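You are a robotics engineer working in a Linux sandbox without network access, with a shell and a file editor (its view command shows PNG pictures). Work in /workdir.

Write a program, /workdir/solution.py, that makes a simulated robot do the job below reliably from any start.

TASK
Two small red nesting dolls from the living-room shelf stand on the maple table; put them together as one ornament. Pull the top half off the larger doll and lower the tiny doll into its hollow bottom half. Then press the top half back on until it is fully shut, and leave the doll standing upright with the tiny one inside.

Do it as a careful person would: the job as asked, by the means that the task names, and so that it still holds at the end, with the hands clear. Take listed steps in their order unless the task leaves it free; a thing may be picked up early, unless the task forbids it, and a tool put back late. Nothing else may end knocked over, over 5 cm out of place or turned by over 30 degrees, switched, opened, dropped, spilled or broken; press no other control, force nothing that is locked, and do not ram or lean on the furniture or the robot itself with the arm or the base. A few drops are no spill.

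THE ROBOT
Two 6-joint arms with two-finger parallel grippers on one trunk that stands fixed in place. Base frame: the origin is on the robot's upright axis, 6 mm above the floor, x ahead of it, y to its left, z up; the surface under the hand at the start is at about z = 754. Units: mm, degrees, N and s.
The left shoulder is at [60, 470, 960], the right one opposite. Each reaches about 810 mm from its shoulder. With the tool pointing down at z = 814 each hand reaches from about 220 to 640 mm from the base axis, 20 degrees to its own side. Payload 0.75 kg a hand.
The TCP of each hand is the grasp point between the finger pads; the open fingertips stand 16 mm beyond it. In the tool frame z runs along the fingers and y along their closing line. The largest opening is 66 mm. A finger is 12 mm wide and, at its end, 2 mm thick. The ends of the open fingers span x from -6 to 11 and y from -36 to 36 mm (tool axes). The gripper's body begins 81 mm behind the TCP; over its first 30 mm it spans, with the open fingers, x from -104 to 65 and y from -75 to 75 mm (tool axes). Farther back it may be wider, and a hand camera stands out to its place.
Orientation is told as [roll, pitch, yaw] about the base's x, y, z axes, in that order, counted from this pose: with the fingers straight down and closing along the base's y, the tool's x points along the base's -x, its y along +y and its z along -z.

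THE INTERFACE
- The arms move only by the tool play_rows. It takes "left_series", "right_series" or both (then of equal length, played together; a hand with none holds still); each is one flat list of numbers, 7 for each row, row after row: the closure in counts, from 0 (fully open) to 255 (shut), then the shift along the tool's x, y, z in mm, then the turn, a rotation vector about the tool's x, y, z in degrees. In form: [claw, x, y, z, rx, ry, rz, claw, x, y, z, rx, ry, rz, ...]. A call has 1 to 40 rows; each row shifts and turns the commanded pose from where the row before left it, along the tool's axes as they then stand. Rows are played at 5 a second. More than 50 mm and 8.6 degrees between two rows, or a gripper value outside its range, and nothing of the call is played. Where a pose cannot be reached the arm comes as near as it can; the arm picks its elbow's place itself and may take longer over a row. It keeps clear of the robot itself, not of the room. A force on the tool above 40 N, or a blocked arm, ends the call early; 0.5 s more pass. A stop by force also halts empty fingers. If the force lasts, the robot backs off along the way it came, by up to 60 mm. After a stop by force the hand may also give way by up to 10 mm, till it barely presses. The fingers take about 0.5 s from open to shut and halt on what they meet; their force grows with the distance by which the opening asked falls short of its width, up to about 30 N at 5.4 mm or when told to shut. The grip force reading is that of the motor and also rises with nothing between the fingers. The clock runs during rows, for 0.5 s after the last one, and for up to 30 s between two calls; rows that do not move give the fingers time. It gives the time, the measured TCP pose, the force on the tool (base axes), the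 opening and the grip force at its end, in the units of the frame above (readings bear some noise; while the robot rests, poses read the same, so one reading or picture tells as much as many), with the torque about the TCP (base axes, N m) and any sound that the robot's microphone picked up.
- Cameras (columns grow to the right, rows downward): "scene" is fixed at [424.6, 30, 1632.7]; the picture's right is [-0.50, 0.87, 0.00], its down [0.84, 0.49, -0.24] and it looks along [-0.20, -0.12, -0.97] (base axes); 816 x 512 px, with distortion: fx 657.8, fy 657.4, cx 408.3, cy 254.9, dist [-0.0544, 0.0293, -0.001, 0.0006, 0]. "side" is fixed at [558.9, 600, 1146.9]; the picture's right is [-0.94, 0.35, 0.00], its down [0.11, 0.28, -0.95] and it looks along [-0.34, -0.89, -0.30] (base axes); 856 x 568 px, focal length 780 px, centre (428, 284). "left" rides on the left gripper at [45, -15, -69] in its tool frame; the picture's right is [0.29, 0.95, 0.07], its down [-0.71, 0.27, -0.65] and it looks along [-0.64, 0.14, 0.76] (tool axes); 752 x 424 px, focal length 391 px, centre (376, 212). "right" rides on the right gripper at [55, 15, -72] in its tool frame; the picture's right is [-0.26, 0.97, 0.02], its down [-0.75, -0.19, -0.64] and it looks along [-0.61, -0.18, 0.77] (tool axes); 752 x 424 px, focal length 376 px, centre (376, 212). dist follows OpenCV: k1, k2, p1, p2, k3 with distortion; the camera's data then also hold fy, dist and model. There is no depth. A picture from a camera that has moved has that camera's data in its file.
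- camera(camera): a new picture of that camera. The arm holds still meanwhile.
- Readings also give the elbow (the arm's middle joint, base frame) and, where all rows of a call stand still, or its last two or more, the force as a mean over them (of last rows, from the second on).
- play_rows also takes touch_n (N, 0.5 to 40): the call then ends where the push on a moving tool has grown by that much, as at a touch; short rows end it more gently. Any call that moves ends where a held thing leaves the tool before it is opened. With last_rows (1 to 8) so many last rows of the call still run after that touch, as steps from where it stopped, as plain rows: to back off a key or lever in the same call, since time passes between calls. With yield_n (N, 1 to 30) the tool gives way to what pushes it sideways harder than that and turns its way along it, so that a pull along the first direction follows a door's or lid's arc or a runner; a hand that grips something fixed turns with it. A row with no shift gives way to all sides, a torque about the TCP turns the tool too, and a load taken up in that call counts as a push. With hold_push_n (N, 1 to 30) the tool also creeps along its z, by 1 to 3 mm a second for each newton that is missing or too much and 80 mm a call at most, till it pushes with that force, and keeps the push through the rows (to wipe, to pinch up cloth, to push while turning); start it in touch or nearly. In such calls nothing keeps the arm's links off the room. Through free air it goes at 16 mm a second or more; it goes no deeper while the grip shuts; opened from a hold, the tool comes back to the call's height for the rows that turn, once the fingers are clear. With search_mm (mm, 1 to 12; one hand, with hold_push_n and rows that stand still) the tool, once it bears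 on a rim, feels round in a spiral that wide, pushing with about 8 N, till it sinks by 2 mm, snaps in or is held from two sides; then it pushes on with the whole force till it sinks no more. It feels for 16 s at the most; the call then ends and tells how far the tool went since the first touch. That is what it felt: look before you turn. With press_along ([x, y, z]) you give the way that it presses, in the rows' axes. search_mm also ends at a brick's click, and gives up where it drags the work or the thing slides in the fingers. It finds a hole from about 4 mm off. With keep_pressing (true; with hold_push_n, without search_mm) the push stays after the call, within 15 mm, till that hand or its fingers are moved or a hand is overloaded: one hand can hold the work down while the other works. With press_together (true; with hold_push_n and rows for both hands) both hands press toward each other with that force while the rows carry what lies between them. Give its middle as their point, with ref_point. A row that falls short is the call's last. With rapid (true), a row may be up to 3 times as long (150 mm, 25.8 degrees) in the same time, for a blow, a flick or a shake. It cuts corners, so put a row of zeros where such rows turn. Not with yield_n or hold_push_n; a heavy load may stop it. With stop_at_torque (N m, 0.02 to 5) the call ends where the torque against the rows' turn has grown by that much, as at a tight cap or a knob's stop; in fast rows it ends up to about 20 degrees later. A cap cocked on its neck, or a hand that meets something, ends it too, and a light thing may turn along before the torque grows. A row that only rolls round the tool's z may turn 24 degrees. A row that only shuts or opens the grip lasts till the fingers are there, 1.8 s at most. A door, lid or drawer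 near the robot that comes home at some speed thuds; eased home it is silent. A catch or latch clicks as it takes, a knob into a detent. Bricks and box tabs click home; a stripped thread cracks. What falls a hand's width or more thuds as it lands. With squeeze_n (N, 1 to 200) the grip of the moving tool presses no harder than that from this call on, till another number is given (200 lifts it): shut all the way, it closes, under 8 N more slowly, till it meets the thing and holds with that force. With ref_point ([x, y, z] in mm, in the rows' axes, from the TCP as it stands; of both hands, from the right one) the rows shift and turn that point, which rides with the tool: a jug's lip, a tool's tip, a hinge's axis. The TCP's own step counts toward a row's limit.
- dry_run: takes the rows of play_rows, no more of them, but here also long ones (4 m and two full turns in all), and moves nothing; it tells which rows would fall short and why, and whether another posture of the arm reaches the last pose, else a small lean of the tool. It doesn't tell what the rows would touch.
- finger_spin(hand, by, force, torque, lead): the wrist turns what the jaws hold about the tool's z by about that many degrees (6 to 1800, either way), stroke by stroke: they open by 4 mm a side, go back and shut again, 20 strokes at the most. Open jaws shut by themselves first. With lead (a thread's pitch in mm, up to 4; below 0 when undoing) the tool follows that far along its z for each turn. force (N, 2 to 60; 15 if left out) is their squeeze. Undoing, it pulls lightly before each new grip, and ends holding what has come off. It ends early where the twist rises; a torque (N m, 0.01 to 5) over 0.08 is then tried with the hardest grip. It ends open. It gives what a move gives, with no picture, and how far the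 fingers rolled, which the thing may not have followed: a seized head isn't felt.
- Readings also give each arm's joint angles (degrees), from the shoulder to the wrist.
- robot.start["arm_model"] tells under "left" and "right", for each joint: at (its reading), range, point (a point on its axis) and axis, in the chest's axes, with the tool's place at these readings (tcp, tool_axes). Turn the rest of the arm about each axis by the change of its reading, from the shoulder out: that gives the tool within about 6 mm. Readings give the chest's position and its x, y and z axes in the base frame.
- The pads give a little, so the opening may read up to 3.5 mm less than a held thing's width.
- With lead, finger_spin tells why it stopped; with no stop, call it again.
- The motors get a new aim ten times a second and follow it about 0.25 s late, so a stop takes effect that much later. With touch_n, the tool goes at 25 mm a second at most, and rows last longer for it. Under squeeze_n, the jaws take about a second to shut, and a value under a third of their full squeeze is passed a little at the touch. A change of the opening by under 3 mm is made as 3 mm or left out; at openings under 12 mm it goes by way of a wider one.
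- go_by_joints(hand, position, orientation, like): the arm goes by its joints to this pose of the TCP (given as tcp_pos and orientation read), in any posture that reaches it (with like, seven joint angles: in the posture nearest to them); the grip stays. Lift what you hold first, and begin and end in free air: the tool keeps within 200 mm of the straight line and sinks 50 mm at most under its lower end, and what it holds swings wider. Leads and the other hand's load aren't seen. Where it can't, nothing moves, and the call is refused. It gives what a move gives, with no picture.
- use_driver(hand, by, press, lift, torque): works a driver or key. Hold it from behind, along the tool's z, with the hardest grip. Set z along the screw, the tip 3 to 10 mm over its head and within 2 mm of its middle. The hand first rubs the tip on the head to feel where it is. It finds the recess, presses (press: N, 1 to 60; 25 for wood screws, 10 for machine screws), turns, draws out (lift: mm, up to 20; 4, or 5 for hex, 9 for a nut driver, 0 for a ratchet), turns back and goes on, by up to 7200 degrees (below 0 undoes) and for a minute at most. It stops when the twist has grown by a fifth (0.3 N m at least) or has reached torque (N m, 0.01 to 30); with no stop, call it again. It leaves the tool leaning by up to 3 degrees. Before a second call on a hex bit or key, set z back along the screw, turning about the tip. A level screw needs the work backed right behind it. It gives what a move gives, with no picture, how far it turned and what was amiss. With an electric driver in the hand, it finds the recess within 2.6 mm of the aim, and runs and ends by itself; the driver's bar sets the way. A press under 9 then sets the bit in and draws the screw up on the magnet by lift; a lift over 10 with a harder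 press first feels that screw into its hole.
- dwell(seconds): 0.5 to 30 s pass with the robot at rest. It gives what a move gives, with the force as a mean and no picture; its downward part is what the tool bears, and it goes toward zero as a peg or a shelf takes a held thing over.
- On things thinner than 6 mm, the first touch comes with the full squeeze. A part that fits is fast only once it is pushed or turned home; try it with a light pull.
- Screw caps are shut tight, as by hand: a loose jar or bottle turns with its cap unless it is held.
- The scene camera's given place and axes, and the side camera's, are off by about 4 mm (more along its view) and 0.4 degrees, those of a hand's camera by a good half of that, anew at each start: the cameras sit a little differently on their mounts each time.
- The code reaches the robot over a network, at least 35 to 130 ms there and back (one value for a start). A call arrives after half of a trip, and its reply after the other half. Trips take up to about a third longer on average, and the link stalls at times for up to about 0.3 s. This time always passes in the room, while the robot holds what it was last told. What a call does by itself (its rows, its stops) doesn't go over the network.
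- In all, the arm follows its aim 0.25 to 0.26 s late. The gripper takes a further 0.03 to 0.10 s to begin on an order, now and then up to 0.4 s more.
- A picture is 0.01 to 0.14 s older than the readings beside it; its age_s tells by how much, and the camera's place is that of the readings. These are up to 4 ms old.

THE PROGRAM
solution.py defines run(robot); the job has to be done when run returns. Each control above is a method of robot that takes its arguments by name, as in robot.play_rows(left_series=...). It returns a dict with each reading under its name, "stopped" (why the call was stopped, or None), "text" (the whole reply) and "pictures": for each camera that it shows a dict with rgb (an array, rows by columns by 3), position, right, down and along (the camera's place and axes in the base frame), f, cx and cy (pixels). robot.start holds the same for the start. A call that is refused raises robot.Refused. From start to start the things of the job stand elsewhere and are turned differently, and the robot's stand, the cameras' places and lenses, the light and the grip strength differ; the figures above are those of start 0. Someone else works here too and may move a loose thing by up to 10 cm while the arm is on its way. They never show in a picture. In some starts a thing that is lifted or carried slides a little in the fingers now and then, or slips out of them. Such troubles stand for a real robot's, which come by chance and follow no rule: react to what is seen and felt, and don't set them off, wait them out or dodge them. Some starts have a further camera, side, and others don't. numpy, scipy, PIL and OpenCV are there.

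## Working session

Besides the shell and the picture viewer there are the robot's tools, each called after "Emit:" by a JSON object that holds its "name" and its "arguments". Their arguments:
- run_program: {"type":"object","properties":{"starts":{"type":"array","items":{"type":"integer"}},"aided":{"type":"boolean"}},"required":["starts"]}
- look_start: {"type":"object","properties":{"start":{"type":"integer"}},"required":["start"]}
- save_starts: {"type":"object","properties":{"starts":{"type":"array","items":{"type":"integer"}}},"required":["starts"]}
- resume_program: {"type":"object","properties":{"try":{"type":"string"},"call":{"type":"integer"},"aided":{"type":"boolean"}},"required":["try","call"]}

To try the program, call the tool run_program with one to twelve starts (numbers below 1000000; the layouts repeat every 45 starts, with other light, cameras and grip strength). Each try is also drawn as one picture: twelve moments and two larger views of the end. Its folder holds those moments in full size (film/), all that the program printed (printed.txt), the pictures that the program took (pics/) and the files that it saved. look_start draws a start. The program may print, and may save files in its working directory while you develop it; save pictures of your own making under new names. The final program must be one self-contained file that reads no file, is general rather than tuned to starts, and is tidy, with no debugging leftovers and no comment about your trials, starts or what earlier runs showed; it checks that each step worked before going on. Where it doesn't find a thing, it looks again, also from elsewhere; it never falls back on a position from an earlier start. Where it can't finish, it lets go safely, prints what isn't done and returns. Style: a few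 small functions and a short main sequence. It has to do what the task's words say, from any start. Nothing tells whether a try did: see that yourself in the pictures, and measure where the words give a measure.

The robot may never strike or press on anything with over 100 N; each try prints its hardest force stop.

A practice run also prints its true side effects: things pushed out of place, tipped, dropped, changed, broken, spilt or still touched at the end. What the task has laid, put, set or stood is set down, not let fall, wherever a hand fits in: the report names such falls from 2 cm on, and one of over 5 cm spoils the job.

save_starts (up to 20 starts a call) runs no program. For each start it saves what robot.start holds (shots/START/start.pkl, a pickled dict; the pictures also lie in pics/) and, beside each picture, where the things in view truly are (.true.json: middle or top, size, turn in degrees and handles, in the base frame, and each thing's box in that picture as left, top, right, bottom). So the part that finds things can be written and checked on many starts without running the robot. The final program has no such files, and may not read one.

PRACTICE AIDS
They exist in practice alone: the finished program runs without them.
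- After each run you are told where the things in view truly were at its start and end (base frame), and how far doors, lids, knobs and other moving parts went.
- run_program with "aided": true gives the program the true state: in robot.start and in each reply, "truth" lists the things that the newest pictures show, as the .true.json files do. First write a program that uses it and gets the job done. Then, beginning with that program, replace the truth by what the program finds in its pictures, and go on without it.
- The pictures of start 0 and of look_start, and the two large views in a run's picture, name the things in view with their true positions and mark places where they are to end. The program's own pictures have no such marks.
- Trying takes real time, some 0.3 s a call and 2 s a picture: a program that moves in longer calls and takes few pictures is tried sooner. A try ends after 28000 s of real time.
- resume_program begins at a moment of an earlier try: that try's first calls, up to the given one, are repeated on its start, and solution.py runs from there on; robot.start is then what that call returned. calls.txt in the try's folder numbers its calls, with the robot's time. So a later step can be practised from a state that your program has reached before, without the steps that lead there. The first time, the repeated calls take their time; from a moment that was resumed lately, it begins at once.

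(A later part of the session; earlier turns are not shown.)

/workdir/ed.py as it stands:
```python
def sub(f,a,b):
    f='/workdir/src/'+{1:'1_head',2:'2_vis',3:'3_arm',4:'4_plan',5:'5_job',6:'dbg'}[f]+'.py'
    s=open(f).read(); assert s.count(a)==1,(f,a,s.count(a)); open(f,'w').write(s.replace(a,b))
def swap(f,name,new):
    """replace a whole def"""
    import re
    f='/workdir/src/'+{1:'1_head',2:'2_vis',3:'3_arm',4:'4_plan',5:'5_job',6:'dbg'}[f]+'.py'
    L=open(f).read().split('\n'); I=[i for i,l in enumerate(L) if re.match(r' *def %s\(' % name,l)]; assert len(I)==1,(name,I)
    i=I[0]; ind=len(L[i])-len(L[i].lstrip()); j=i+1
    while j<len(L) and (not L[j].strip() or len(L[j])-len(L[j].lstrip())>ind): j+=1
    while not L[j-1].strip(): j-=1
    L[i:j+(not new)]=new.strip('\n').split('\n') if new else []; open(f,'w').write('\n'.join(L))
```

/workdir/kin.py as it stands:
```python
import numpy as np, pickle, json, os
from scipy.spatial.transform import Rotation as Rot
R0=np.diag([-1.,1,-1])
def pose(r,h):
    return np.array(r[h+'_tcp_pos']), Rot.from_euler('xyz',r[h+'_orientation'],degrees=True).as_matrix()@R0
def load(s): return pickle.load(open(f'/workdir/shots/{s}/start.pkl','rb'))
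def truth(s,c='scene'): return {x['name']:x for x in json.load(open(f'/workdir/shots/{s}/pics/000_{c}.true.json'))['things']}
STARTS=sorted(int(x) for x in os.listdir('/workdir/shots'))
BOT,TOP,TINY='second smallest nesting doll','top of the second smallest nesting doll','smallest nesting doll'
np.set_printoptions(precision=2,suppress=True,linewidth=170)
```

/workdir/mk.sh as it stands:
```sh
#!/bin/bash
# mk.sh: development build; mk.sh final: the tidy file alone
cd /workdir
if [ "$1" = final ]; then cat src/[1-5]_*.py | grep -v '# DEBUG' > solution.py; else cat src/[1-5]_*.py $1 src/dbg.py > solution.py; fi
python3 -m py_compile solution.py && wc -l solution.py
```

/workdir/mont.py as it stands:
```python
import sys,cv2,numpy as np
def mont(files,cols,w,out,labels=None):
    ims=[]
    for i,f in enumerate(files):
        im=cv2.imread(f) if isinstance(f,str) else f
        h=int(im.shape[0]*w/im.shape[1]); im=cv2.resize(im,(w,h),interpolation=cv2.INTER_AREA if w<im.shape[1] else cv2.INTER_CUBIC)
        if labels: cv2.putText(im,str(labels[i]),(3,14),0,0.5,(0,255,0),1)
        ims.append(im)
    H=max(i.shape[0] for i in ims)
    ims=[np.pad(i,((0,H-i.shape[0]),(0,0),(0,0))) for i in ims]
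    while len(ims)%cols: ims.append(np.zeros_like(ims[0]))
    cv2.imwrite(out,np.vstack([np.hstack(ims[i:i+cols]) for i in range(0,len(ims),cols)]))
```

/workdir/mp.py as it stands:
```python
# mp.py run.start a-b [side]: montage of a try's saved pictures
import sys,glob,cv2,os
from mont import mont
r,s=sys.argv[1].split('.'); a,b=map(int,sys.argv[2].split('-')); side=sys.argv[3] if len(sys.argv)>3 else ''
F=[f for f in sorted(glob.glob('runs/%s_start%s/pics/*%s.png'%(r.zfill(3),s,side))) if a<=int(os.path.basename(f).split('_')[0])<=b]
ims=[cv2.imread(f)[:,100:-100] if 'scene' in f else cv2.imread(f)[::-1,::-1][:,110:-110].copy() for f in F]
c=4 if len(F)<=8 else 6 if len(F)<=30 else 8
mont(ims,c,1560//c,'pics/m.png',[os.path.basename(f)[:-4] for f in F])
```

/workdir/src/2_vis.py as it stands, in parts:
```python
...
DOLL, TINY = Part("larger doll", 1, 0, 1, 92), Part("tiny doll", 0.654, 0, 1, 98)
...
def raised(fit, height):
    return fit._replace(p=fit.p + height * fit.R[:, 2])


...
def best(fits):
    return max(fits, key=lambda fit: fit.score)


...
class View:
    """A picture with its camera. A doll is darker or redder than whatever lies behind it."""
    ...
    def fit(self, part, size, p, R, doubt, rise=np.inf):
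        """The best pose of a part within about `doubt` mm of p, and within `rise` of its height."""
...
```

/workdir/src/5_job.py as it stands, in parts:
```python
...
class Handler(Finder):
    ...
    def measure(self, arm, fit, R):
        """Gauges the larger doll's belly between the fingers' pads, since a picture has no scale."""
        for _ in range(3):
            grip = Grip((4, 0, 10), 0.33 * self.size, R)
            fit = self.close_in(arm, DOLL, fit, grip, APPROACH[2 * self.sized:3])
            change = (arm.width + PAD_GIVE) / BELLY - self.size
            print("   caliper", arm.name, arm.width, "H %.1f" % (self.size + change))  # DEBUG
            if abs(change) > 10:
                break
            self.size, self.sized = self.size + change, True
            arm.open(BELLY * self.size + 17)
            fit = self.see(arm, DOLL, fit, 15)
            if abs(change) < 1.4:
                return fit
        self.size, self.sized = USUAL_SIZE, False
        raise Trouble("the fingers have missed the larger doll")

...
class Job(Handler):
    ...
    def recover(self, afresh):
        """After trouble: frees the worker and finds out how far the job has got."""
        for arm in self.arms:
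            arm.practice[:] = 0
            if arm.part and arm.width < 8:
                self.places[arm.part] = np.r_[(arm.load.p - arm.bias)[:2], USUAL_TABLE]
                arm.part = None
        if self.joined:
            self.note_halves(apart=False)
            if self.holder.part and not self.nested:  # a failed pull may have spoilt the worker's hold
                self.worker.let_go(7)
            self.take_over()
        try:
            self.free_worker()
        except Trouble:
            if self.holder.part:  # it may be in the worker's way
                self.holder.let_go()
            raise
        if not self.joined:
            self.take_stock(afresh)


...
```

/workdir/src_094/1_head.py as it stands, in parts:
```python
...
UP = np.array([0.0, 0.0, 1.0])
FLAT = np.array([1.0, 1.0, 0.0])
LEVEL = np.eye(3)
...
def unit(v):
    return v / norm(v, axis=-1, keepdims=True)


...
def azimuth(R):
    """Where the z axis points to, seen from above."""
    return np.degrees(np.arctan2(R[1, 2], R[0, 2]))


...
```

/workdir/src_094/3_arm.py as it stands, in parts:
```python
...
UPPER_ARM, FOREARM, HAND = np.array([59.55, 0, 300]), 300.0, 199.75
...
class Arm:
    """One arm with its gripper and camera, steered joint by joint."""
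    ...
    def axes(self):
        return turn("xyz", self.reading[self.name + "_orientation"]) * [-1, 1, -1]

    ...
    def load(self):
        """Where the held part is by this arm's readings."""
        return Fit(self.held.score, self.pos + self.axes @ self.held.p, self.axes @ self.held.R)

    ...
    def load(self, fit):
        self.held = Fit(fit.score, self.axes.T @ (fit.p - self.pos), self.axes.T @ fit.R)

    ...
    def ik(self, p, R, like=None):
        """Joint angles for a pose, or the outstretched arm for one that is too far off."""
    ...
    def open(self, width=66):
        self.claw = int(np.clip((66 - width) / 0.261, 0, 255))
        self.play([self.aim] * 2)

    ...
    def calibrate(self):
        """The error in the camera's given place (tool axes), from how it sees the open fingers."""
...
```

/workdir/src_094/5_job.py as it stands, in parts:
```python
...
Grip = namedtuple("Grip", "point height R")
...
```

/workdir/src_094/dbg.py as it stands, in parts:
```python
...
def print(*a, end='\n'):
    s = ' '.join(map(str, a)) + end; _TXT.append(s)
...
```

```bash
cd /workdir && python3 - <<'E'
import kin,numpy as np,collections
H=[]
for s in kin.STARTS:
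    T=kin.truth(s)
    if kin.TOP in T and kin.BOT in T: H.append((T[kin.TOP]['foot_top_z'][1]-T[kin.BOT]['foot_top_z'][0],s))
print(sorted(collections.Counter(int(h) for h,_ in H).items())); print(sorted(H)[-10:],sorted(H)[:6])
E
./mk.sh
```

```text
[(51, 7), (52, 11), (53, 22), (54, 8), (55, 4), (56, 8), (57, 8), (58, 20), (59, 9), (60, 2)]
[(59.0, 5), (59.0, 21), (59.0, 45), (59.0, 2001), (59.0, 2013), (59.0, 3003), (59.0, 3015), (59.0, 5000), (60.0, 19), (60.0, 334)] [(51.0, 1), (51.0, 26), (51.0, 46), (51.0, 2006), (51.0, 3016), (51.0, 70001)]
1492 solution.py
```

Emit:
{"name": "run_program", "arguments": {"starts": [334], "aided": true}}

```text
start 334: the program ran to its end; ended at 236 s after 221 calls; force stops 0; side effects: none; picture: runs/097_start334/film.png
truly, at the start (base frame, mm): second smallest nesting doll middle [440.0, 101.0, 773.0], turned 69.0 degrees; smallest nesting doll middle [382.0, -66.0, 778.0], turned -86.0 degrees; top of the second smallest nesting doll middle [440.0, 101.0, 801.0], turned 69.0 degrees; poetry book middle [620.0, -250.0, 791.0], turned 68.0 degrees; travel book middle [620.0, -250.0, 770.0], turned 81.0 degrees; tea timer middle [640.0, 259.0, 821.0], turned 50.0 degrees
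truly, at the end (base frame, mm): second smallest nesting doll middle [440.0, 101.0, 773.0], turned 71.0 degrees; smallest nesting doll middle [439.0, 101.0, 782.0], turned -84.0 degrees; top of the second smallest nesting doll middle [440.0, 101.0, 801.0], turned 68.0 degrees; tumbler middle [567.0, 438.0, 804.0], turned 109.0 degrees; poetry book middle [620.0, -250.0, 791.0], turned 68.0 degrees; tea timer middle [640.0, 259.0, 821.0], turned 50.0 degrees; travel book middle [620.0, -250.0, 770.0], turned 81.0 degrees; napkin middle [588.0, -497.0, 760.0], its own corners [[694.0, -593.0, 759.0], [694.0, -587.0, 760.0], [687.0, -589.0, 761.0], [684.0, -592.0, 762.0]], 26% lying open; mug middle [592.0, 551.0, 806.0], turned 154.0 degrees
pop 76.8; snap 207.5; Done: the doll stands shut, with the tiny one inside.
```

```bash
cd /workdir && ./L 97.334 '' 42 | grep -v '^ \. r ' ; grep -h caliper runs/09[13]*/log.txt | awk '{print $5}' | tr '\n' ' '; for f in runs/0[89]*/log.txt; do grep -m1 'pic.*sec' $f >/dev/null; grep caliper $f | awk '{printf "%s ",$5} END{print ""}'; done | awk 'NF>=3 || ($NF-$1)^2>2' | tr '\n' '|'; grep -l "missed the larger" runs/0[6-9]*/log.txt runs/0[89]*/printed.txt
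```

```text
 . pic 0 
 . pic 1 
 > find larger doll tiny doll
 . pic 2 sec[440,101,773]/0 sma[382,-66,778]/0 top[440,101,801]/0
 survey [378 -64 21 0] [440 102 29 0] [618 -92 13 3] [577 -174 32 4] [640 -65 14 4] [406 277 32 5] [492 -62 13 5] [197 -455 29 10] lar [440 101] tin [377 -63]
 plan 1.4 right [440.3 101.9 760.0] 75 -90
 > take right larger doll [440.3 101.9 760.0] 75
 . pic 3 sec[440,101,773]/0 sma[382,-66,778]/0 top[440,101,801]/0
 . fit larger doll 0.80 [437.6 86.4 770.4] moved [-2.6 -15.4 10.4] tilt [1.4 3.6] H 55.0
 . pic 4 sec[440,101,773]/0 sma[382,-66,778]/0 top[440,101,801]/0
 . fit larger doll 0.86 [438.4 87.3 768.7] moved [0.8 0.9 -1.7] tilt [1.9 4.3] H 55.0
 . pic 5 sec[440,101,773]/0 sma[382,-66,778]/0 top[440,101,801]/0
 . fit larger doll 0.83 [440.8 88.5 765.5] moved [2.4 1.2 -3.2] tilt [1.7 5.2] H 55.0
 . pic 6 sec[440,101,773]/0 sma[382,-66,778]/0 top[440,101,801]/0
 . fit larger doll 0.79 [440.9 88.1 765.2] moved [0.1 -0.3 -0.4] tilt [1.6 5.3] H 55.0
 caliper right 32.7 H 58.4
 . pic 7 sec[437,102,773]/0 sma[382,-66,778]/0 top[437,102,801]/0
 . fit larger doll 0.80 [440.7 94.5 762.9] moved [-0.2 6.4 -2.2] tilt [1.6 5.5] H 58.4
57.0 58.0 54.0 56.3 58.4 59.1 50.5 51.6 55.9 58.7 58.7 52.6 52.6 52.4 52.4 53.8 58.5 58.5 53.0 53.0 50.5 51.6 52.6 53.0 56.3 52.1 52.6 57.8 58.9 51.7 52.3 52.1 52.1 53.8 57.1 58.0 57.1 57.8 55.1 50.9 51.2 57.7 59.4 58.9 |
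```

```bash
cd /workdir && python3 mp.py 94.334 211-306 right; grep -n 'left the tool' -B3 runs/094_start334/calls.txt | head; sed -n '225,262p' runs/094_start334/calls.txt | awk '{printf "%s:%s ",$1,substr($4,1,1)}'
```

```text
225:c 226:p 227:p 228:c 229:p 230:p 231:p 232:p 233:p 234:p 235:c 236:p 237:p 238:p 239:p 240:p 241:p 242:p 243:p 244:p 245:c 246:p 247:p 248:p 249:p 250:c 251:p 252:p 253:p 254:p 255:p 256:p 257:p 258:p 259:p 260:p 261:c 262:p 
```

View /workdir/pics/m.png

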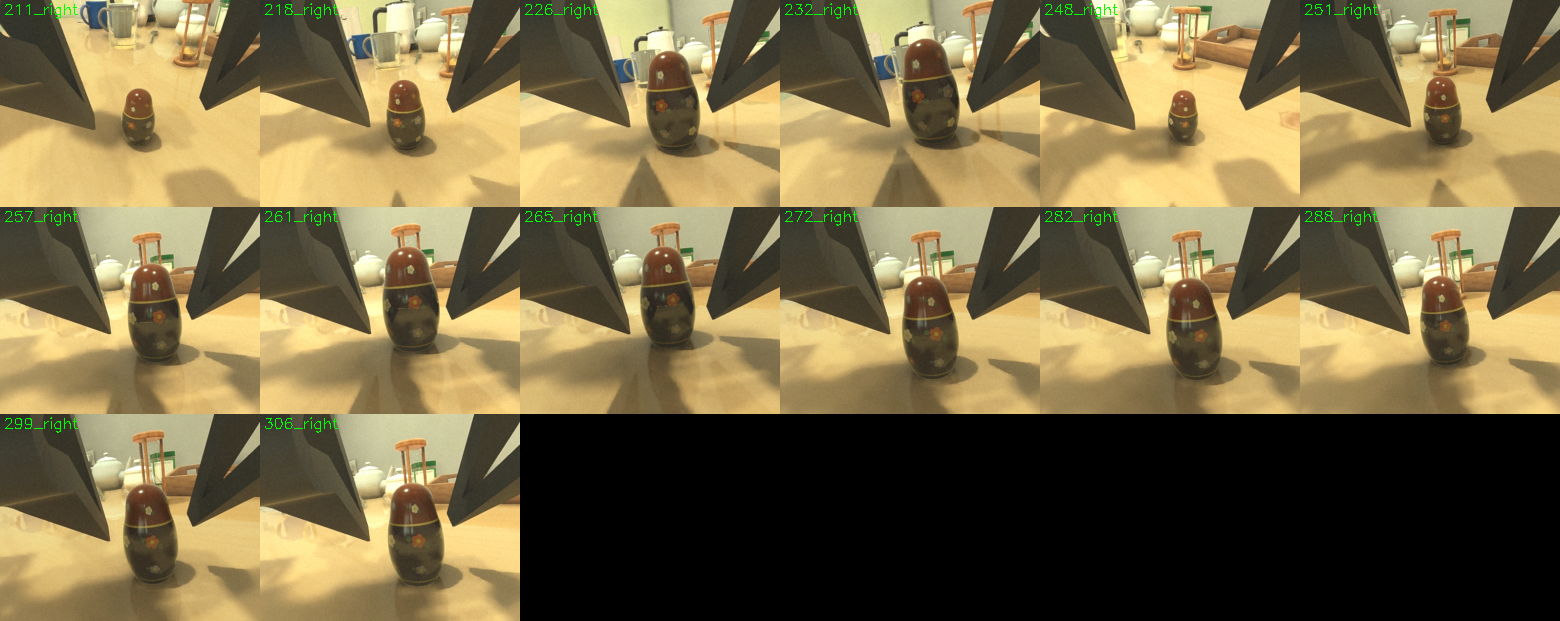

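```bash
cd /workdir && ./L 97.334 | sed -n 5,14p; ./L 97.334 '' 400 | grep held | head -4; cat t_cal2.py | head -30; cat runs/094_start334/pics/261_right.json; python3 - <<'E'
import glob,pickle,kin,json
exec(''.join(l for f in sorted(glob.glob('src/[1-5]_*.py')) for l in open(f) if '# DEBUG' not in l))
from types import SimpleNamespace as NS
R=[]
for s in kin.STARTS:
    L=NS(reading=kin.load(s),aims={})
    for h in ('left','right'):
        a=Arm(L,h); p=L.reading['pictures'][h]
        R.append((s,h=='right',*a.camera_shift,*(a.axes.T@(p['position']-a.pos)),p['f']))
R=np.array(R); print(R[R[:,0]==334])
for k in 0,1: print(np.percentile(R[R[:,1]==k][:,2:],[0,5,50,95,100],axis=0))
E
```

```text
 caliper right 32.7 H 58.4
 caliper right 33.4 H 59.6
 light larger doll -1.4
 took H 59.6 w 31.5 bias [0.1 -4.8 2.0]
 > take left larger doll [440.3 101.9 760.0] -90
 light larger doll 0.2
 took H 59.6 w 32.9 bias [-9.2 -3.4 -3.0]
 > pull
 HEARD pop 76.8
 H [0.1 -0.8 10.2] [1 0] 0.83 0.80 W [-0.3 -0.4 10.5] [-1 1] 0.98 0.67 = [-0.0 0.1 10.2] sec[435,101,773]/0 sma[382,-66,778]/0 top[435,101,811]/0
 . held [14.7 0.5 15.0] [-0.3 1.1] 31.5
 . held [14.3 0.1 15.6] [-0.8 -0.5] 31.5
 . held [13.6 0.6 16.8] [-0.6 -0.3] 31.5
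 . held [22.8 0.0 27.1] [0.5 -0.5] 19.8
import kin,sys,glob,pickle
out=[]
for src in ('src_040','src'):
    for f in ('1_head','2_vis','3_arm'): exec(open('%s/%s.py'%(src,f)).read())
    A=[]
    for s in range(0,50):
        class Rb: start=kin.load(s)
        A+=[Arm(Link(Rb,None),n).camera_shift for n in('left','right')]
    out.append(np.array(A))
d=out[1]-out[0];np.set_printoptions(precision=2,suppress=True);print(out[0].std(0),out[1].std(0),d.mean(0),d.std(0),np.sort(norm(d,axis=1))[-6:],np.argsort(norm(d,axis=1))[-6:])
{"position": [366.9, 50.2, 803.8], "right": [-0.5876, 0.7849, 0.1969], "down": [0.3059, -0.0099, 0.952], "along": [0.7491, 0.6196, -0.2343], "f": 355.3, "cx": 376.0, "cy": 212.0, "age_s": 0.017}[[334.     0.    -0.16  -0.96  -2.64  47.59 -12.27 -69.7  356.6 ]
 [334.     1.     2.26   3.57  -4.81  51.17  18.86 -69.36 355.3 ]]
[[ -4.36  -3.53  -7.95  43.5  -20.21 -74.2  318.8 ]
 [ -2.15  -2.01  -5.77  44.97 -19.46 -73.56 323.25]
 [  1.22   0.59  -1.8   50.51 -14.52 -71.2  365.  ]
 [  4.06   3.49   1.97  54.12  -9.57 -67.95 398.81]
 [  6.43   5.73   5.57  56.54  -7.96 -67.41 403.9 ]]
[[ -6.73  -2.88  -4.93  45.24   6.65 -75.81 318.2 ]
 [ -4.21  -2.4   -3.98  46.26   7.55 -75.35 320.99]
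 [ -0.42   0.05   0.24  52.18  13.26 -72.6  353.45]
 [  2.94   2.09   4.12  56.48  19.23 -69.58 397.56]
 [  5.29   3.57   5.93  59.76  20.42 -69.24 404.2 ]]
```

```bash
cd /workdir && python3 - <<'E'
import glob,pickle,kin,json
exec(''.join(l for f in sorted(glob.glob('src/[1-5]_*.py')) for l in open(f) if '# DEBUG' not in l))
from types import SimpleNamespace as NS
np.set_printoptions(precision=1,suppress=True)
L=NS(reading=kin.load(334),aims={}); a=Arm(L,'right'); p0=L.reading['pictures']['right']
C=np.array([p0[k] for k in ('right','down','along')])@a.axes; e=a.axes.T@(p0['position']-a.pos)
for run in '094','097':
  f='runs/%s_start334/pics/000_right.png'%run; L.reading['pictures']['right']['rgb']=cv2.imread(f)[...,::-1]; sh=a.calibrate(); print(sh)
  for f in sorted(glob.glob('runs/%s_start334/pics/*right.png'%run))[(13 if run=='094' else 1):][:14 if run=='094' else 9]:
    pic=json.load(open(f[:-3]+'json')); pic['rgb']=cv2.imread(f)[...,::-1]
    R=np.array([pic[k] for k in ('right','down','along')]).T@C; pos=pic['position']-R@e
    v=View(pic,R@sh); F=best(v.fit(DOLL,55,pos+R@(4,0,10)+d*unit(R[:,2]*FLAT)-(18+d*.7)*UP,LEVEL,25) for d in (0,40,80))
    c=R.T@(raised(F,18).p-pos)
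    print(f[-13:-10],'%.2f'%F.score,'tcp',pos,'head %.0f'%azimuth(R),'belly in tool',c,'far %.0f'%norm(pos-HAND*R[:,2]-a.shoulder),a.ik(pos,R))
E
```

```text
[ 2.3  3.6 -4.8]
211 0.76 tcp [420.3  41.3 851.6] head 70 belly in tool [-20.3  -0.8  78.6] far 555 [ 52.6  47.6  58.5   8.7  52.  -21.3]
218 0.89 tcp [426.3  50.9 827.1] head 76 belly in tool [-7.2 -3.4 55.5] far 532 [ 50.4  47.1  68.6  25.8  34.5 -35.8]
226 0.82 tcp [438.5  79.7 798.7] head 75 belly in tool [ 5.4 -1.6 17.3] far 534 [ 50.3  53.3  67.7  49.7  23.  -57.8]
232 0.80 tcp [441.3  82.7 792.6] head 77 belly in tool [ 3.4 -0.2 10.5] far 542 [ 49.7  55.5  64.3  48.8  26.2 -56.2]
248 0.77 tcp [384.3  62.1 857.2] head 44 belly in tool [-26.7  -7.9  92.4] far 551 [60.8 46.  60.6 -8.7 50.6 19.8]
251 0.83 tcp [409.6  71.7 822.7] head 49 belly in tool [-12.   -1.8  56.1] far 540 [58.7 48.7 65.2 -8.7 34.4 20.7]
257 0.80 tcp [435.2  96.1 797.5] head 48 belly in tool [ 7.4 -2.2 19.5] far 540 [ 58.7  54.4  65.2 -25.7  17.5  37. ]
261 0.80 tcp [439.7  97.7 788.5] head 49 belly in tool [ 4.   0.1 10.7] far 545 [ 58.   56.2  62.9 -20.7  17.9  32. ]
265 0.80 tcp [438.8  97.5 787.7] head 49 belly in tool [ 0.8  1.  12.7] far 545 [ 58.1  56.2  62.9 -19.9  18.2  31.6]
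272 0.81 tcp [443.4 101.7 804.6] head 50 belly in tool [15.9  2.6 19.7] far 551 [ 57.6  55.7  60.2 -14.1  21.3  25.7]
282 0.81 tcp [441.3 102.8 806.4] head 50 belly in tool [16.5  0.3 21.3] far 553 [ 57.9  55.6  59.6 -14.1  22.5  25.8]
288 0.84 tcp [441.3 102.4 805.2] head 50 belly in tool [ 5.1  2.3 30.7] far 552 [ 57.8  55.6  59.9 -13.6  22.   25.8]
299 0.82 tcp [448.9 114.3 806.3] head 51 belly in tool [14.1  1.7 22.5] far 571 [57.7 59.8 50.3 -9.7 29.2 21.4]
306 0.83 tcp [448.9 116.9 805.1] head 49 belly in tool [16.4 -0.6 20. ] far 566 [ 58.3  59.2  53.2 -16.1  24.2  27.4]
[ 2.3  3.6 -4.8]
005 0.80 tcp [421.6  27.2 858.7] head 75 belly in tool [-26.9  -1.1  89.3] far 545 [ 50.9  44.6  63.   12.4  50.7 -30. ]
009 0.86 tcp [430.4  50.7 830.5] head 81 belly in tool [-6.5 -2.7 57.1] far 542 [ 49.4  48.7  64.4  26.7  40.1 -41.2]
017 0.83 tcp [439.8  79.5 800.1] head 79 belly in tool [ 5.9 -1.5 17.8] far 538 [ 49.2  54.2  65.8  51.8  27.  -64.2]
030 0.78 tcp [441.8  82.4 791.9] head 80 belly in tool [ 2.8 -0.2  9.9] far 545 [ 49.1  56.2  63.2  50.5  28.4 -61.4]
034 0.79 tcp [441.9  83.8 794.1] head 80 belly in tool [ 4.8  2.1 10.5] far 546 [ 49.1  56.2  62.7  50.3  28.8 -61.1]
038 0.80 tcp [442.1  89.4 792. ] head 80 belly in tool [7.  1.1 5.3] far 550 [ 49.4  57.3  61.   50.4  28.9 -61.1]
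042 0.79 tcp [444.3  89.9 793.4] head 80 belly in tool [8.7 2.5 5.7] far 550 [ 49.3  57.4  61.   51.4  28.5 -62. ]
049 0.82 tcp [445.1  91.9 809.1] head 80 belly in tool [20.3  3.2 14.5] far 553 [ 49.2  56.3  59.5  47.6  30.8 -57.6]
051 0.83 tcp [443.1  91.9 809.1] head 81 belly in tool [19.9  0.8 14.8] far 553 [ 49.2  56.4  59.3  47.6  31.6 -57.4]
```

```bash
cd /workdir && python3 - <<'E'
from ed import *
sub(5,'''        """Gauges the larger doll's belly between the fingers' pads, since a picture has no scale."""
        for _ in range(3):
            grip = Grip((4, 0, 10), 0.33 * self.size, R)''','''        """Gauges the larger doll's belly between the fingers' pads, since a picture has no scale.

        At first the fingers reach deeper: a doll that is larger than guessed is also farther off."""
        for _ in range(3):
            grip = Grip((4, 0, 10) if self.sized else (7, 0, 5), 0.33 * self.size, R)''')
sub(5,'''        """After trouble: frees the worker and finds out how far the job has got."""
''','''        """After trouble: frees the worker and finds out how far the job has got."""
        if self.home is None:  # no grip has borne out the gauged size yet
            self.sized = False
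''')
E
./mk.sh
```

```text
1496 solution.py
```

Emit:
{"name": "run_program", "arguments": {"starts": [334,19,2001,2013,3003,3015,46,2006,3016,70001,3019,3018], "aided": true}}

```text
start 334: the program ran to its end; ended at 221 s after 189 calls; force stops 0; side effects: none; picture: runs/098_start334/film.png
truly, at the start (base frame, mm): second smallest nesting doll middle [440.0, 101.0, 773.0], turned 69.0 degrees; smallest nesting doll middle [382.0, -66.0, 778.0], turned -86.0 degrees; top of the second smallest nesting doll middle [440.0, 101.0, 801.0], turned 69.0 degrees; poetry book middle [620.0, -250.0, 791.0], turned 68.0 degrees; travel book middle [620.0, -250.0, 770.0], turned 81.0 degrees; tea timer middle [640.0, 259.0, 821.0], turned 50.0 degrees
truly, at the end (base frame, mm): second smallest nesting doll middle [436.0, 99.0, 773.0], turned 69.0 degrees; smallest nesting doll middle [435.0, 100.0, 782.0], turned -86.0 degrees; top of the second smallest nesting doll middle [436.0, 99.0, 801.0], turned 68.0 degrees; tumbler middle [567.0, 438.0, 804.0], turned 109.0 degrees; poetry book middle [620.0, -250.0, 791.0], turned 68.0 degrees; tea timer middle [640.0, 259.0, 821.0], turned 50.0 degrees; travel book middle [620.0, -250.0, 770.0], turned 81.0 degrees; napkin middle [588.0, -497.0, 760.0], its own corners [[694.0, -593.0, 759.0], [694.0, -587.0, 760.0], [687.0, -589.0, 761.0], [684.0, -592.0, 762.0]], 26% lying open; mug middle [592.0, 551.0, 806.0], turned 154.0 degrees
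pop 72.9; snap 187.0; Done: the doll stands shut, with the tiny one inside.

start 19: the program ran to its end; ended at 286 s after 229 calls; force stops 0; side effects: none; picture: runs/098_start19/film.png
truly, at the start (base frame, mm): second smallest nesting doll middle [440.0, 101.0, 773.0], turned 69.0 degrees; smallest nesting doll middle [382.0, -66.0, 778.0], turned -86.0 degrees; top of the second smallest nesting doll middle [440.0, 101.0, 801.0], turned 69.0 degrees; tea timer middle [640.0, 259.0, 821.0], turned 50.0 degrees; tumbler middle [567.0, 438.0, 804.0], turned 109.0 degrees; poetry book middle [620.0, -250.0, 791.0], turned 68.0 degrees; travel book middle [620.0, -250.0, 770.0], turned 81.0 degrees
truly, at the end (base frame, mm): second smallest nesting doll middle [437.0, 105.0, 773.0], turned 67.0 degrees; smallest nesting doll middle [435.0, 105.0, 782.0], turned -83.0 degrees; top of the second smallest nesting doll middle [437.0, 105.0, 801.0], turned 69.0 degrees; tumbler middle [567.0, 438.0, 804.0], turned 109.0 degrees; poetry book middle [620.0, -250.0, 791.0], turned 68.0 degrees; tea timer middle [640.0, 259.0, 821.0], turned 50.0 degrees; travel book middle [620.0, -250.0, 770.0], turned 81.0 degrees; napkin middle [588.0, -497.0, 760.0], its own corners [[694.0, -593.0, 759.0], [694.0, -587.0, 760.0], [687.0, -589.0, 761.0], [684.0, -592.0, 762.0]], 26% lying open
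pop 49.7; Trouble: the fingers have gripped the seam; snap 61.1; pop 118.7; snap 254.1; Done: the doll stands shut, with the tiny one inside.

start 2001: the program ran to its end; ended at 228 s after 169 calls; force stops 0; side effects: none; picture: runs/098_start2001/film.png
truly, at the start (base frame, mm): second smallest nesting doll middle [524.0, -723.0, 777.0], turned 52.0 degrees; smallest nesting doll middle [461.0, -798.0, 781.0], turned 155.0 degrees; top of the second smallest nesting doll middle [524.0, -723.0, 805.0], turned 52.0 degrees
truly, at the end (base frame, mm): second smallest nesting doll middle [520.0, -727.0, 777.0], turned 48.0 degrees; smallest nesting doll middle [520.0, -727.0, 785.0], turned 152.0 degrees
pop 51.3; snap 206.9; Done: the doll stands shut, with the tiny one inside.

start 2013: the program ran to its end; ended at 255 s after 199 calls; force stops 0; side effects: none; picture: runs/098_start2013/film.png
truly, at the start (base frame, mm): second smallest nesting doll middle [573.0, -672.0, 778.0], turned 48.0 degrees; smallest nesting doll middle [570.0, -616.0, 782.0], turned 149.0 degrees; niche light switch rocker middle [510.0, 669.0, 1126.0], turned to 7.0 degrees (shut -7.0, open 7.0); top of the second smallest nesting doll middle [573.0, -672.0, 806.0], turned 48.0 degrees
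truly, at the end (base frame, mm): second smallest nesting doll middle [571.0, -669.0, 778.0], turned 49.0 degrees; smallest nesting doll middle [570.0, -669.0, 787.0], turned -158.0 degrees
truly, parts that move: niche light switch rocker turns from -7 (shut) to 7 (open) degrees: 7 at the start, 7 to 7 on the way, 7 at the end
pop 28.6; snap 29.7; pop 80.3; snap 235.2; Done: the doll stands shut, with the tiny one inside.

start 3003: the program ran to its end; ended at 204 s after 165 calls; force stops 0; side effects: none; picture: runs/098_start3003/film.png
truly, at the start (base frame, mm): second smallest nesting doll middle [573.0, -672.0, 778.0], turned 48.0 degrees; smallest nesting doll middle [570.0, -616.0, 782.0], turned 149.0 degrees; top of the second smallest nesting doll middle [573.0, -672.0, 806.0], turned 48.0 degrees
truly, at the end (base frame, mm): second smallest nesting doll middle [571.0, -669.0, 778.0], turned 52.0 degrees; smallest nesting doll middle [570.0, -668.0, 787.0], turned 149.0 degrees
pop 47.2; snap 184.1; Done: the doll stands shut, with the tiny one inside.

start 3015: the program ran to its end; ended at 799 s after 523 calls; force stops 0; side effects: none; picture: runs/098_start3015/film.png
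truly, at the start (base frame, mm): second smallest nesting doll middle [480.0, -5.0, 769.0], turned 69.0 degrees; smallest nesting doll middle [337.0, -116.0, 774.0], turned 68.0 degrees; top of the second smallest nesting doll middle [480.0, -5.0, 797.0], turned 69.0 degrees; tumbler middle [672.0, 242.0, 800.0], turned 128.0 degrees; tea timer middle [745.0, 93.0, 817.0], turned 78.0 degrees; poetry book middle [628.0, -302.0, 787.0], turned 65.0 degrees; travel book middle [628.0, -303.0, 766.0], turned 77.0 degrees
truly, at the end (base frame, mm): second smallest nesting doll middle [477.0, -5.0, 769.0], turned 49.0 degrees; smallest nesting doll middle [477.0, -7.0, 778.0], turned 50.0 degrees; top of the second smallest nesting doll middle [477.0, -5.0, 797.0], turned 168.0 degrees; poetry book middle [628.0, -302.0, 787.0], turned 65.0 degrees; travel book middle [628.0, -303.0, 766.0], turned 77.0 degrees; tumbler middle [672.0, 242.0, 800.0], turned 128.0 degrees
d the seam; Trouble: the top half has slid in the right hand; Trouble: stopped in row 1 (right hand): the held thing left the tool; Trouble: the top half had fallen over; Trouble: the left camera does not show the top half where it should be; Trouble: the right camera does not show the top half where it should be; Trouble: the top half had fallen over; snap 764.3; Done: the doll stands shut, with the tiny one inside.

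start 46: the program ran to its end; ended at 236 s after 193 calls; force stops 0; side effects: none; picture: runs/098_start46/film.png
truly, at the start (base frame, mm): second smallest nesting doll middle [508.0, -58.0, 773.0], turned 72.0 degrees; smallest nesting doll middle [468.0, -21.0, 777.0], turned -59.0 degrees; top of the second smallest nesting doll middle [508.0, -58.0, 798.0], turned 72.0 degrees
truly, at the end (base frame, mm): second smallest nesting doll middle [510.0, -49.0, 773.0], turned 71.0 degrees; smallest nesting doll middle [510.0, -50.0, 781.0], turned -77.0 degrees; top of the second smallest nesting doll middle [510.0, -49.0, 798.0], turned 73.0 degrees; poetry book middle [613.0, -391.0, 794.0], turned 46.0 degrees; travel book middle [613.0, -391.0, 773.0], turned 59.0 degrees
pop 85.2; snap 194.9; Done: the doll stands shut, with the tiny one inside.

start 2006: the program ran to its end; ended at 249 s after 213 calls; force stops 0; side effects: none; picture: runs/098_start2006/film.png
truly, at the start (base frame, mm): second smallest nesting doll middle [441.0, 52.0, 781.0], turned 101.0 degrees; smallest nesting doll middle [361.0, -56.0, 785.0], turned 129.0 degrees; top of the second smallest nesting doll middle [441.0, 52.0, 805.0], turned 101.0 degrees
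truly, at the end (base frame, mm): second smallest nesting doll middle [443.0, 47.0, 781.0], turned 105.0 degrees; smallest nesting doll middle [443.0, 45.0, 788.0], turned 47.0 degrees; top of the second smallest nesting doll middle [443.0, 47.0, 805.0], turned 96.0 degrees; tumbler middle [582.0, 333.0, 814.0], turned 37.0 degrees; mug middle [580.0, 509.0, 815.0], turned 169.0 degrees; poetry book middle [671.0, -287.0, 801.0], turned 72.0 degrees; tea timer middle [681.0, 191.0, 830.0], turned 132.0 degrees; travel book middle [672.0, -287.0, 780.0], turned 85.0 degrees; mug middle [523.0, 614.0, 815.0], turned -155.0 degrees
pop 67.7; Trouble: the right camera does not show the tiny doll where it should be; snap 215.4; Done: the doll stands shut, with the tiny one inside.

start 3016: the program ran to its end; ended at 269 s after 218 calls; force stops 0; side effects: none; picture: runs/098_start3016/film.png
truly, at the start (base frame, mm): second smallest nesting doll middle [508.0, -58.0, 773.0], turned 72.0 degrees; smallest nesting doll middle [468.0, -21.0, 777.0], turned -59.0 degrees; top of the second smallest nesting doll middle [508.0, -58.0, 798.0], turned 72.0 degrees; poetry book middle [613.0, -391.0, 794.0], turned 46.0 degrees; travel book middle [613.0, -391.0, 773.0], turned 59.0 degrees
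truly, at the end (base frame, mm): second smallest nesting doll middle [511.0, -48.0, 773.0], turned 75.0 degrees; smallest nesting doll middle [510.0, -47.0, 781.0], turned -76.0 degrees; top of the second smallest nesting doll middle [511.0, -48.0, 798.0], turned 74.0 degrees; poetry book middle [613.0, -391.0, 794.0], turned 46.0 degrees; travel book middle [613.0, -391.0, 773.0], turned 59.0 degrees
pop 89.9; snap 222.5; Done: the doll stands shut, with the tiny one inside.

start 70001: the program ran to its end; ended at 245 s after 202 calls; force stops 0; side effects: none; picture: runs/098_start70001/film.png
truly, at the start (base frame, mm): second smallest nesting doll middle [441.0, 51.0, 781.0], turned 101.0 degrees; smallest nesting doll middle [361.0, -56.0, 785.0], turned 129.0 degrees; top of the second smallest nesting doll middle [441.0, 51.0, 805.0], turned 101.0 degrees; tumbler middle [582.0, 333.0, 814.0], turned 37.0 degrees; tea timer middle [681.0, 191.0, 830.0], turned 132.0 degrees; mug middle [580.0, 509.0, 815.0], turned 169.0 degrees; teaspoon middle [700.0, 373.0, 775.0], turned 125.0 degrees
truly, at the end (base frame, mm): second smallest nesting doll middle [439.0, 50.0, 781.0], turned 94.0 degrees; smallest nesting doll middle [438.0, 50.0, 788.0], turned 129.0 degrees; top of the second smallest nesting doll middle [439.0, 50.0, 805.0], turned 94.0 degrees; tumbler middle [582.0, 333.0, 814.0], turned 37.0 degrees; mug middle [580.0, 509.0, 815.0], turned 169.0 degrees; poetry book middle [671.0, -287.0, 801.0], turned 72.0 degrees; travel book middle [672.0, -287.0, 780.0], turned 85.0 degrees; tea timer middle [681.0, 191.0, 830.0], turned 132.0 degrees
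pop 76.7; snap 210.9; Done: the doll stands shut, with the tiny one inside.

start 3019: the program ran to its end; ended at 252 s after 179 calls; force stops 0; side effects: none; picture: runs/098_start3019/film.png
truly, at the start (base frame, mm): second smallest nesting doll middle [442.0, 8.0, 766.0], turned 79.0 degrees; smallest nesting doll middle [458.0, -85.0, 770.0], turned -151.0 degrees; top of the second smallest nesting doll middle [442.0, 8.0, 791.0], turned 79.0 degrees; poetry book middle [620.0, -387.0, 785.0], turned 89.0 degrees; tea timer middle [671.0, 129.0, 815.0], turned 90.0 degrees; travel book middle [620.0, -387.0, 764.0], turned 102.0 degrees
truly, at the end (base frame, mm): second smallest nesting doll middle [442.0, 5.0, 766.0], turned 77.0 degrees; smallest nesting doll middle [442.0, 3.0, 774.0], turned -152.0 degrees; top of the second smallest nesting doll middle [442.0, 5.0, 791.0], turned 77.0 degrees; poetry book middle [620.0, -387.0, 785.0], turned 89.0 degrees; travel book middle [620.0, -387.0, 764.0], turned 102.0 degrees; tumbler middle [660.0, 329.0, 798.0], turned 32.0 degrees; tea timer middle [671.0, 129.0, 815.0], turned 90.0 degrees
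pop 76.4; snap 220.5; Done: the doll stands shut, with the tiny one inside.

start 3018: the program ran to its end; ended at 201 s after 174 calls; force stops 0; side effects: none; picture: runs/098_start3018/film.png
truly, at the start (base frame, mm): second smallest nesting doll middle [439.0, 79.0, 765.0], turned 104.0 degrees; smallest nesting doll middle [330.0, 89.0, 769.0], turned -172.0 degrees; top of the second smallest nesting doll middle [439.0, 79.0, 791.0], turned 104.0 degrees; poetry book middle [624.0, -229.0, 784.0], turned 37.0 degrees; travel book middle [625.0, -230.0, 763.0], turned 50.0 degrees; tumbler middle [527.0, 443.0, 797.0], turned 49.0 degrees; tea timer middle [674.0, 345.0, 814.0], turned 103.0 degrees
truly, at the end (base frame, mm): second smallest nesting doll middle [439.0, 82.0, 765.0], turned 105.0 degrees; smallest nesting doll middle [439.0, 83.0, 773.0], turned -171.0 degrees; top of the second smallest nesting doll middle [439.0, 82.0, 791.0], turned 105.0 degrees; tumbler middle [527.0, 443.0, 797.0], turned 49.0 degrees; poetry book middle [624.0, -229.0, 784.0], turned 37.0 degrees; travel book middle [625.0, -230.0, 763.0], turned 50.0 degrees; tea timer middle [674.0, 345.0, 814.0], turned 103.0 degrees
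pop 52.5; snap 171.1; Done: the doll stands shut, with the tiny one inside.
```

```bash
cd /workdir && for s in 334 19 2001 2013 3003 3015 46 2006 3016 70001 3019 3018; do echo -n "$s: "; ./L 98.$s | grep -E 'caliper|light larger|took|HEARD' | head -7 | sed 's/bias.*//; s/caliper [a-z]*/c/; s/light larger doll/l/' | tr '\n' ' '; python3 -c "
import kin;T=kin.truth($s); b=T[kin.BOT]; print('| true',b['size'],T[kin.TOP]['foot_top_z'][1]-b['foot_top_z'][0] if kin.TOP in T else '')"; done; grep -l "gripped the seam" runs/0[789]*/printed.txt runs/0[789]*/log.txt | cut -d/ -f2 | sort -u | tr '\n' ' '; ./L 98.3015 | grep -v '^ H \[' | head -70 | cut -c1-140
```

```text
334:  c 33.6 H 59.9  c 33.4 H 59.6  l -1.0  took H 59.6 w 31.7   l 0.2  took H 59.6 w 33.1   HEARD pop 72.9 | true [34.0, 34.0, 30.0] 60.0
19:  c 33.4 H 59.6  c 33.4 H 59.6  l -0.4  HEARD pop 49.7  took H 59.6 w 32.6   HEARD snap 61.1  l -3.7 | true [34.0, 34.0, 30.0] 60.0
2001:  c 33.6 H 59.9  c 33.6 H 59.9  l -0.6  took H 59.9 w 32.3   HEARD pop 51.3  took H 59.9 w 19.2   took H 59.9 w 32.0  | true [34.0, 34.0, 30.0] 59.0
2013:  c 33.0 H 58.9  HEARD pop 28.6  c 32.7 H 58.4  HEARD snap 29.7  l -1.0  took H 58.4 w 31.0   HEARD pop 80.3 | true [34.0, 34.0, 30.0] 59.0
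3003:  c 33.2 H 59.2  c 32.7 H 58.4  l -0.4  took H 58.4 w 31.9   HEARD pop 47.2  took H 58.4 w 19.4   took H 58.4 w 31.7  | true [34.0, 34.0, 30.0] 59.0
3015:  c 32.5 H 58.0  c 32.5 H 58.0  l -0.3  HEARD pop 37.9  took H 58.0 w 31.3   l -2.9  l -0.9 | true [34.0, 34.0, 30.0] 59.0
46:  c 26.4 H 47.4  c 28.4 H 50.9  c 28.7 H 51.4  l -1.0  took H 51.4 w 27.4   l 1.0  took H 51.4 w 29.0  | true [29.0, 29.0, 26.0] 51.0
2006:  c 26.2 H 47.0  c 28.2 H 50.5  c 28.5 H 51.0  l -1.0  took H 51.0 w 26.9   l 0.6  took H 51.0 w 28.5  | true [30.0, 30.0, 26.0] 51.0
3016:  c 26.6 H 47.7  c 28.3 H 50.7  c 28.8 H 51.6  l -1.1  took H 51.6 w 27.2   HEARD pop 89.9  l -0.5 | true [29.0, 29.0, 26.0] 51.0
70001:  c 26.1 H 46.9  c 28.2 H 50.5  c 28.6 H 51.2  l -0.5  took H 51.2 w 27.6   l 0.6  HEARD pop 76.7 | true [30.0, 30.0, 26.0] 51.0
3019:  c 29.2 H 52.3  c 29.9 H 53.5  l -1.1  took H 53.5 w 28.1   l 0.3  took H 53.5 w 29.5   HEARD pop 76.4 | true [31.0, 31.0, 27.0] 53.0
3018:  c 30.2 H 54.0  l -0.9  took H 54.0 w 28.7   l 0.7  HEARD pop 52.5  took H 54.0 w 30.2   took H 54.0 w 18.7  | true [31.0, 31.0, 27.0] 55.0
079_start136 079_start142 083_start147 084_start161 085_start309 089_start178 090_start178 091_start199 091_start202 093_start207 093_start220 098_start19 098_start3015  > find larger doll tiny doll
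 survey [339 -115 16 0] [479 -5 24 0] [703 -367 23 9] lar [479 -5] tin [339 -114]
 plan 1.4 right [479.5 -5.4 760.0] 80 -85
 > take right larger doll [479.5 -5.4 760.0] 80
 caliper right 32.5 H 58.0
 caliper right 32.5 H 58.0
 light larger doll -0.3
 HEARD pop 37.9
 took H 58.0 w 31.3 bias [4.6 -5.6 -3.9]
Trouble: the fingers have gripped the seam
 > recover
 > find larger doll tiny doll
 survey [339 -115 16 0] [478 -4 24 0] [703 -367 23 9] lar [478 -3] tin [338 -114]
 plan 1.4 right [478.4 -3.6 760.0] 80 -85
 > take right larger doll [478.4 -3.6 760.0] 80
 light larger doll -2.9
 light larger doll -0.9
 took H 58.0 w 31.0 bias [4.7 -6.6 -2.2]
 > take left larger doll [478.4 -3.6 760.0] -85
 light larger doll 1.1
 took H 58.0 w 32.8 bias [2.6 5.6 -2.3]
 > pull
 survey [339 -115 15 0] [703 -367 23 9] tin [338 -115]
 > set_down [524.5 -83.3 760.0] 80
 > carry [529.2 -89.9 757.8] 80 48
 > find tiny doll
 survey [339 -115 16 0] [527 -78 23 0] [703 -367 23 9] tin [338 -114] top [527 -77]
 > take right tiny doll [338.8 -115.0 760.0] 80
 light tiny doll -1.9
 took H 58.0 w 18.8 bias [0.5 -10.6 -8.5]
 > bring 18
 > carry [486.2 -57.0 756.8] 80 46.2
 > hover 8 1.5
 sink room 13.0 short 0.3
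 head 0.20
 > find top half
 survey [531 -76 18 2] [703 -367 23 9]
 survey [527 -78 24 0] [703 -367 23 9] top [527 -77]
 > take right top half [527.3 -77.8 760.0] 80
 light top half -0.9
 took H 58.0 w 30.7 bias [3.7 -9.5 -4.0]
 > bring 24
 > carry [485.3 -58.4 758.6] 80 46.2
Trouble: the top half has slid in the right hand
 > recover
 survey [703 -367 23 9]
 > set_down [401.5 -50.4 760.0] 80
 > carry [405.3 -59.9 756.0] 80 48
Trouble: stopped in row 1 (right hand): the held thing left the tool; the commanded pose is now the measured one
 > recover
 head 0.28
 > find top half
 survey [461 -132 20 0] [703 -367 23 9]
 survey [461 -132 20 0] [703 -367 23 9] top [460 -131]
 > take right top half [461.0 -131.8 760.0] 80
 > stand_up top half
 lying 8.0 right 0 42 azimuth 67.37842842142673
 light top half -3.5
 light top half -3.2
 light top half -2.9
Trouble: the top half had fallen over
 > recover
 head 0.29
 > find top half
 survey [407 -87 19 0] [703 -367 23 9]
 survey [407 -87 19 0] [703 -367 23 9] top [406 -87]
 > take right top half [406.8 -87.3 760.0] 80
 > stand_up top half
 lying 6.7 left 0 126 azimuth 70.56473834575132
Trouble: the left camera does not show the top half where it should be
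```

```bash
cd /workdir && python3 - <<'E'
from ed import *
sub(5,'''        for _ in range(3):
            grip = Grip((4, 0, 10) if self.sized else (7, 0, 5), 0.33 * self.size, R)''','''        for _ in range(5):
            grip = Grip((4, 0, 10) if self.sized else (6, 0, 6.5), 0.33 * self.size, R)''')
sub(5,"if abs(change) > 10:","if abs(change) > 12:")
E
./mk.sh; ./L 98.2006 'take right tiny' 30 | grep -v '^ \. r ' | cut -c1-150
```

```text
1496 solution.py
 > take right tiny doll [371.3 -54.0 760.0] 80
 . pic 24 sec[442,48,782]/0 sma[361,-56,785]/0 top[488,-25,782]/0
 . fit tiny doll 0.79 [366.6 -49.9 774.4] moved [-1.3 10.1 0.9] tilt [2.6 0.3] H 51.0
 . pic 25 sec[442,48,782]/0 sma[354,14,785]/0 top[488,-25,782]/0
 . fit tiny doll 0.27 [358.7 -24.7 779.7] moved [-7.9 25.3 5.3] tilt [2.9 0.7] H 51.0
 . fit tiny doll 0.82 [365.4 13.7 776.0] moved [-1.2 63.6 1.5] tilt [2.0 -0.0] H 51.0
Trouble: the right camera does not show the tiny doll where it should be
 > recover
 . pic 26 sec[442,48,782]/0 sma[354,14,785]/0 top[488,-25,782]/0
 . pic 27 sec[442,48,782]/0 sma[354,14,785]/0 top[488,-25,782]/0
 . pic 28 sec[442,48,782]/0 sma[354,14,785]/0 top[488,-25,782]/0
 . fit top half 0.30 [442.9 57.6 792.8] moved [-1.9 4.2 -1.0] tilt [-1.6 0.1] H 51.0
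 . l 106.2 [444.7 59.5 791.0] w 28.5 F [-5 3 0]
 > find tiny doll
 . pic 29 sec[442,48,782]/0 sma[354,14,785]/0 top[488,-25,782]/0
 survey [365 16 14 0] [497 -20 23 0] tin [364 16] top [496 -20]
 > take right tiny doll [364.6 16.2 760.0] 85
 . pic 30 sec[442,48,782]/0 sma[354,14,785]/0 top[488,-25,782]/0
 . fit tiny doll 0.79 [358.2 21.1 774.8] moved [-3.1 10.9 1.3] tilt [2.4 0.5] H 51.0
```

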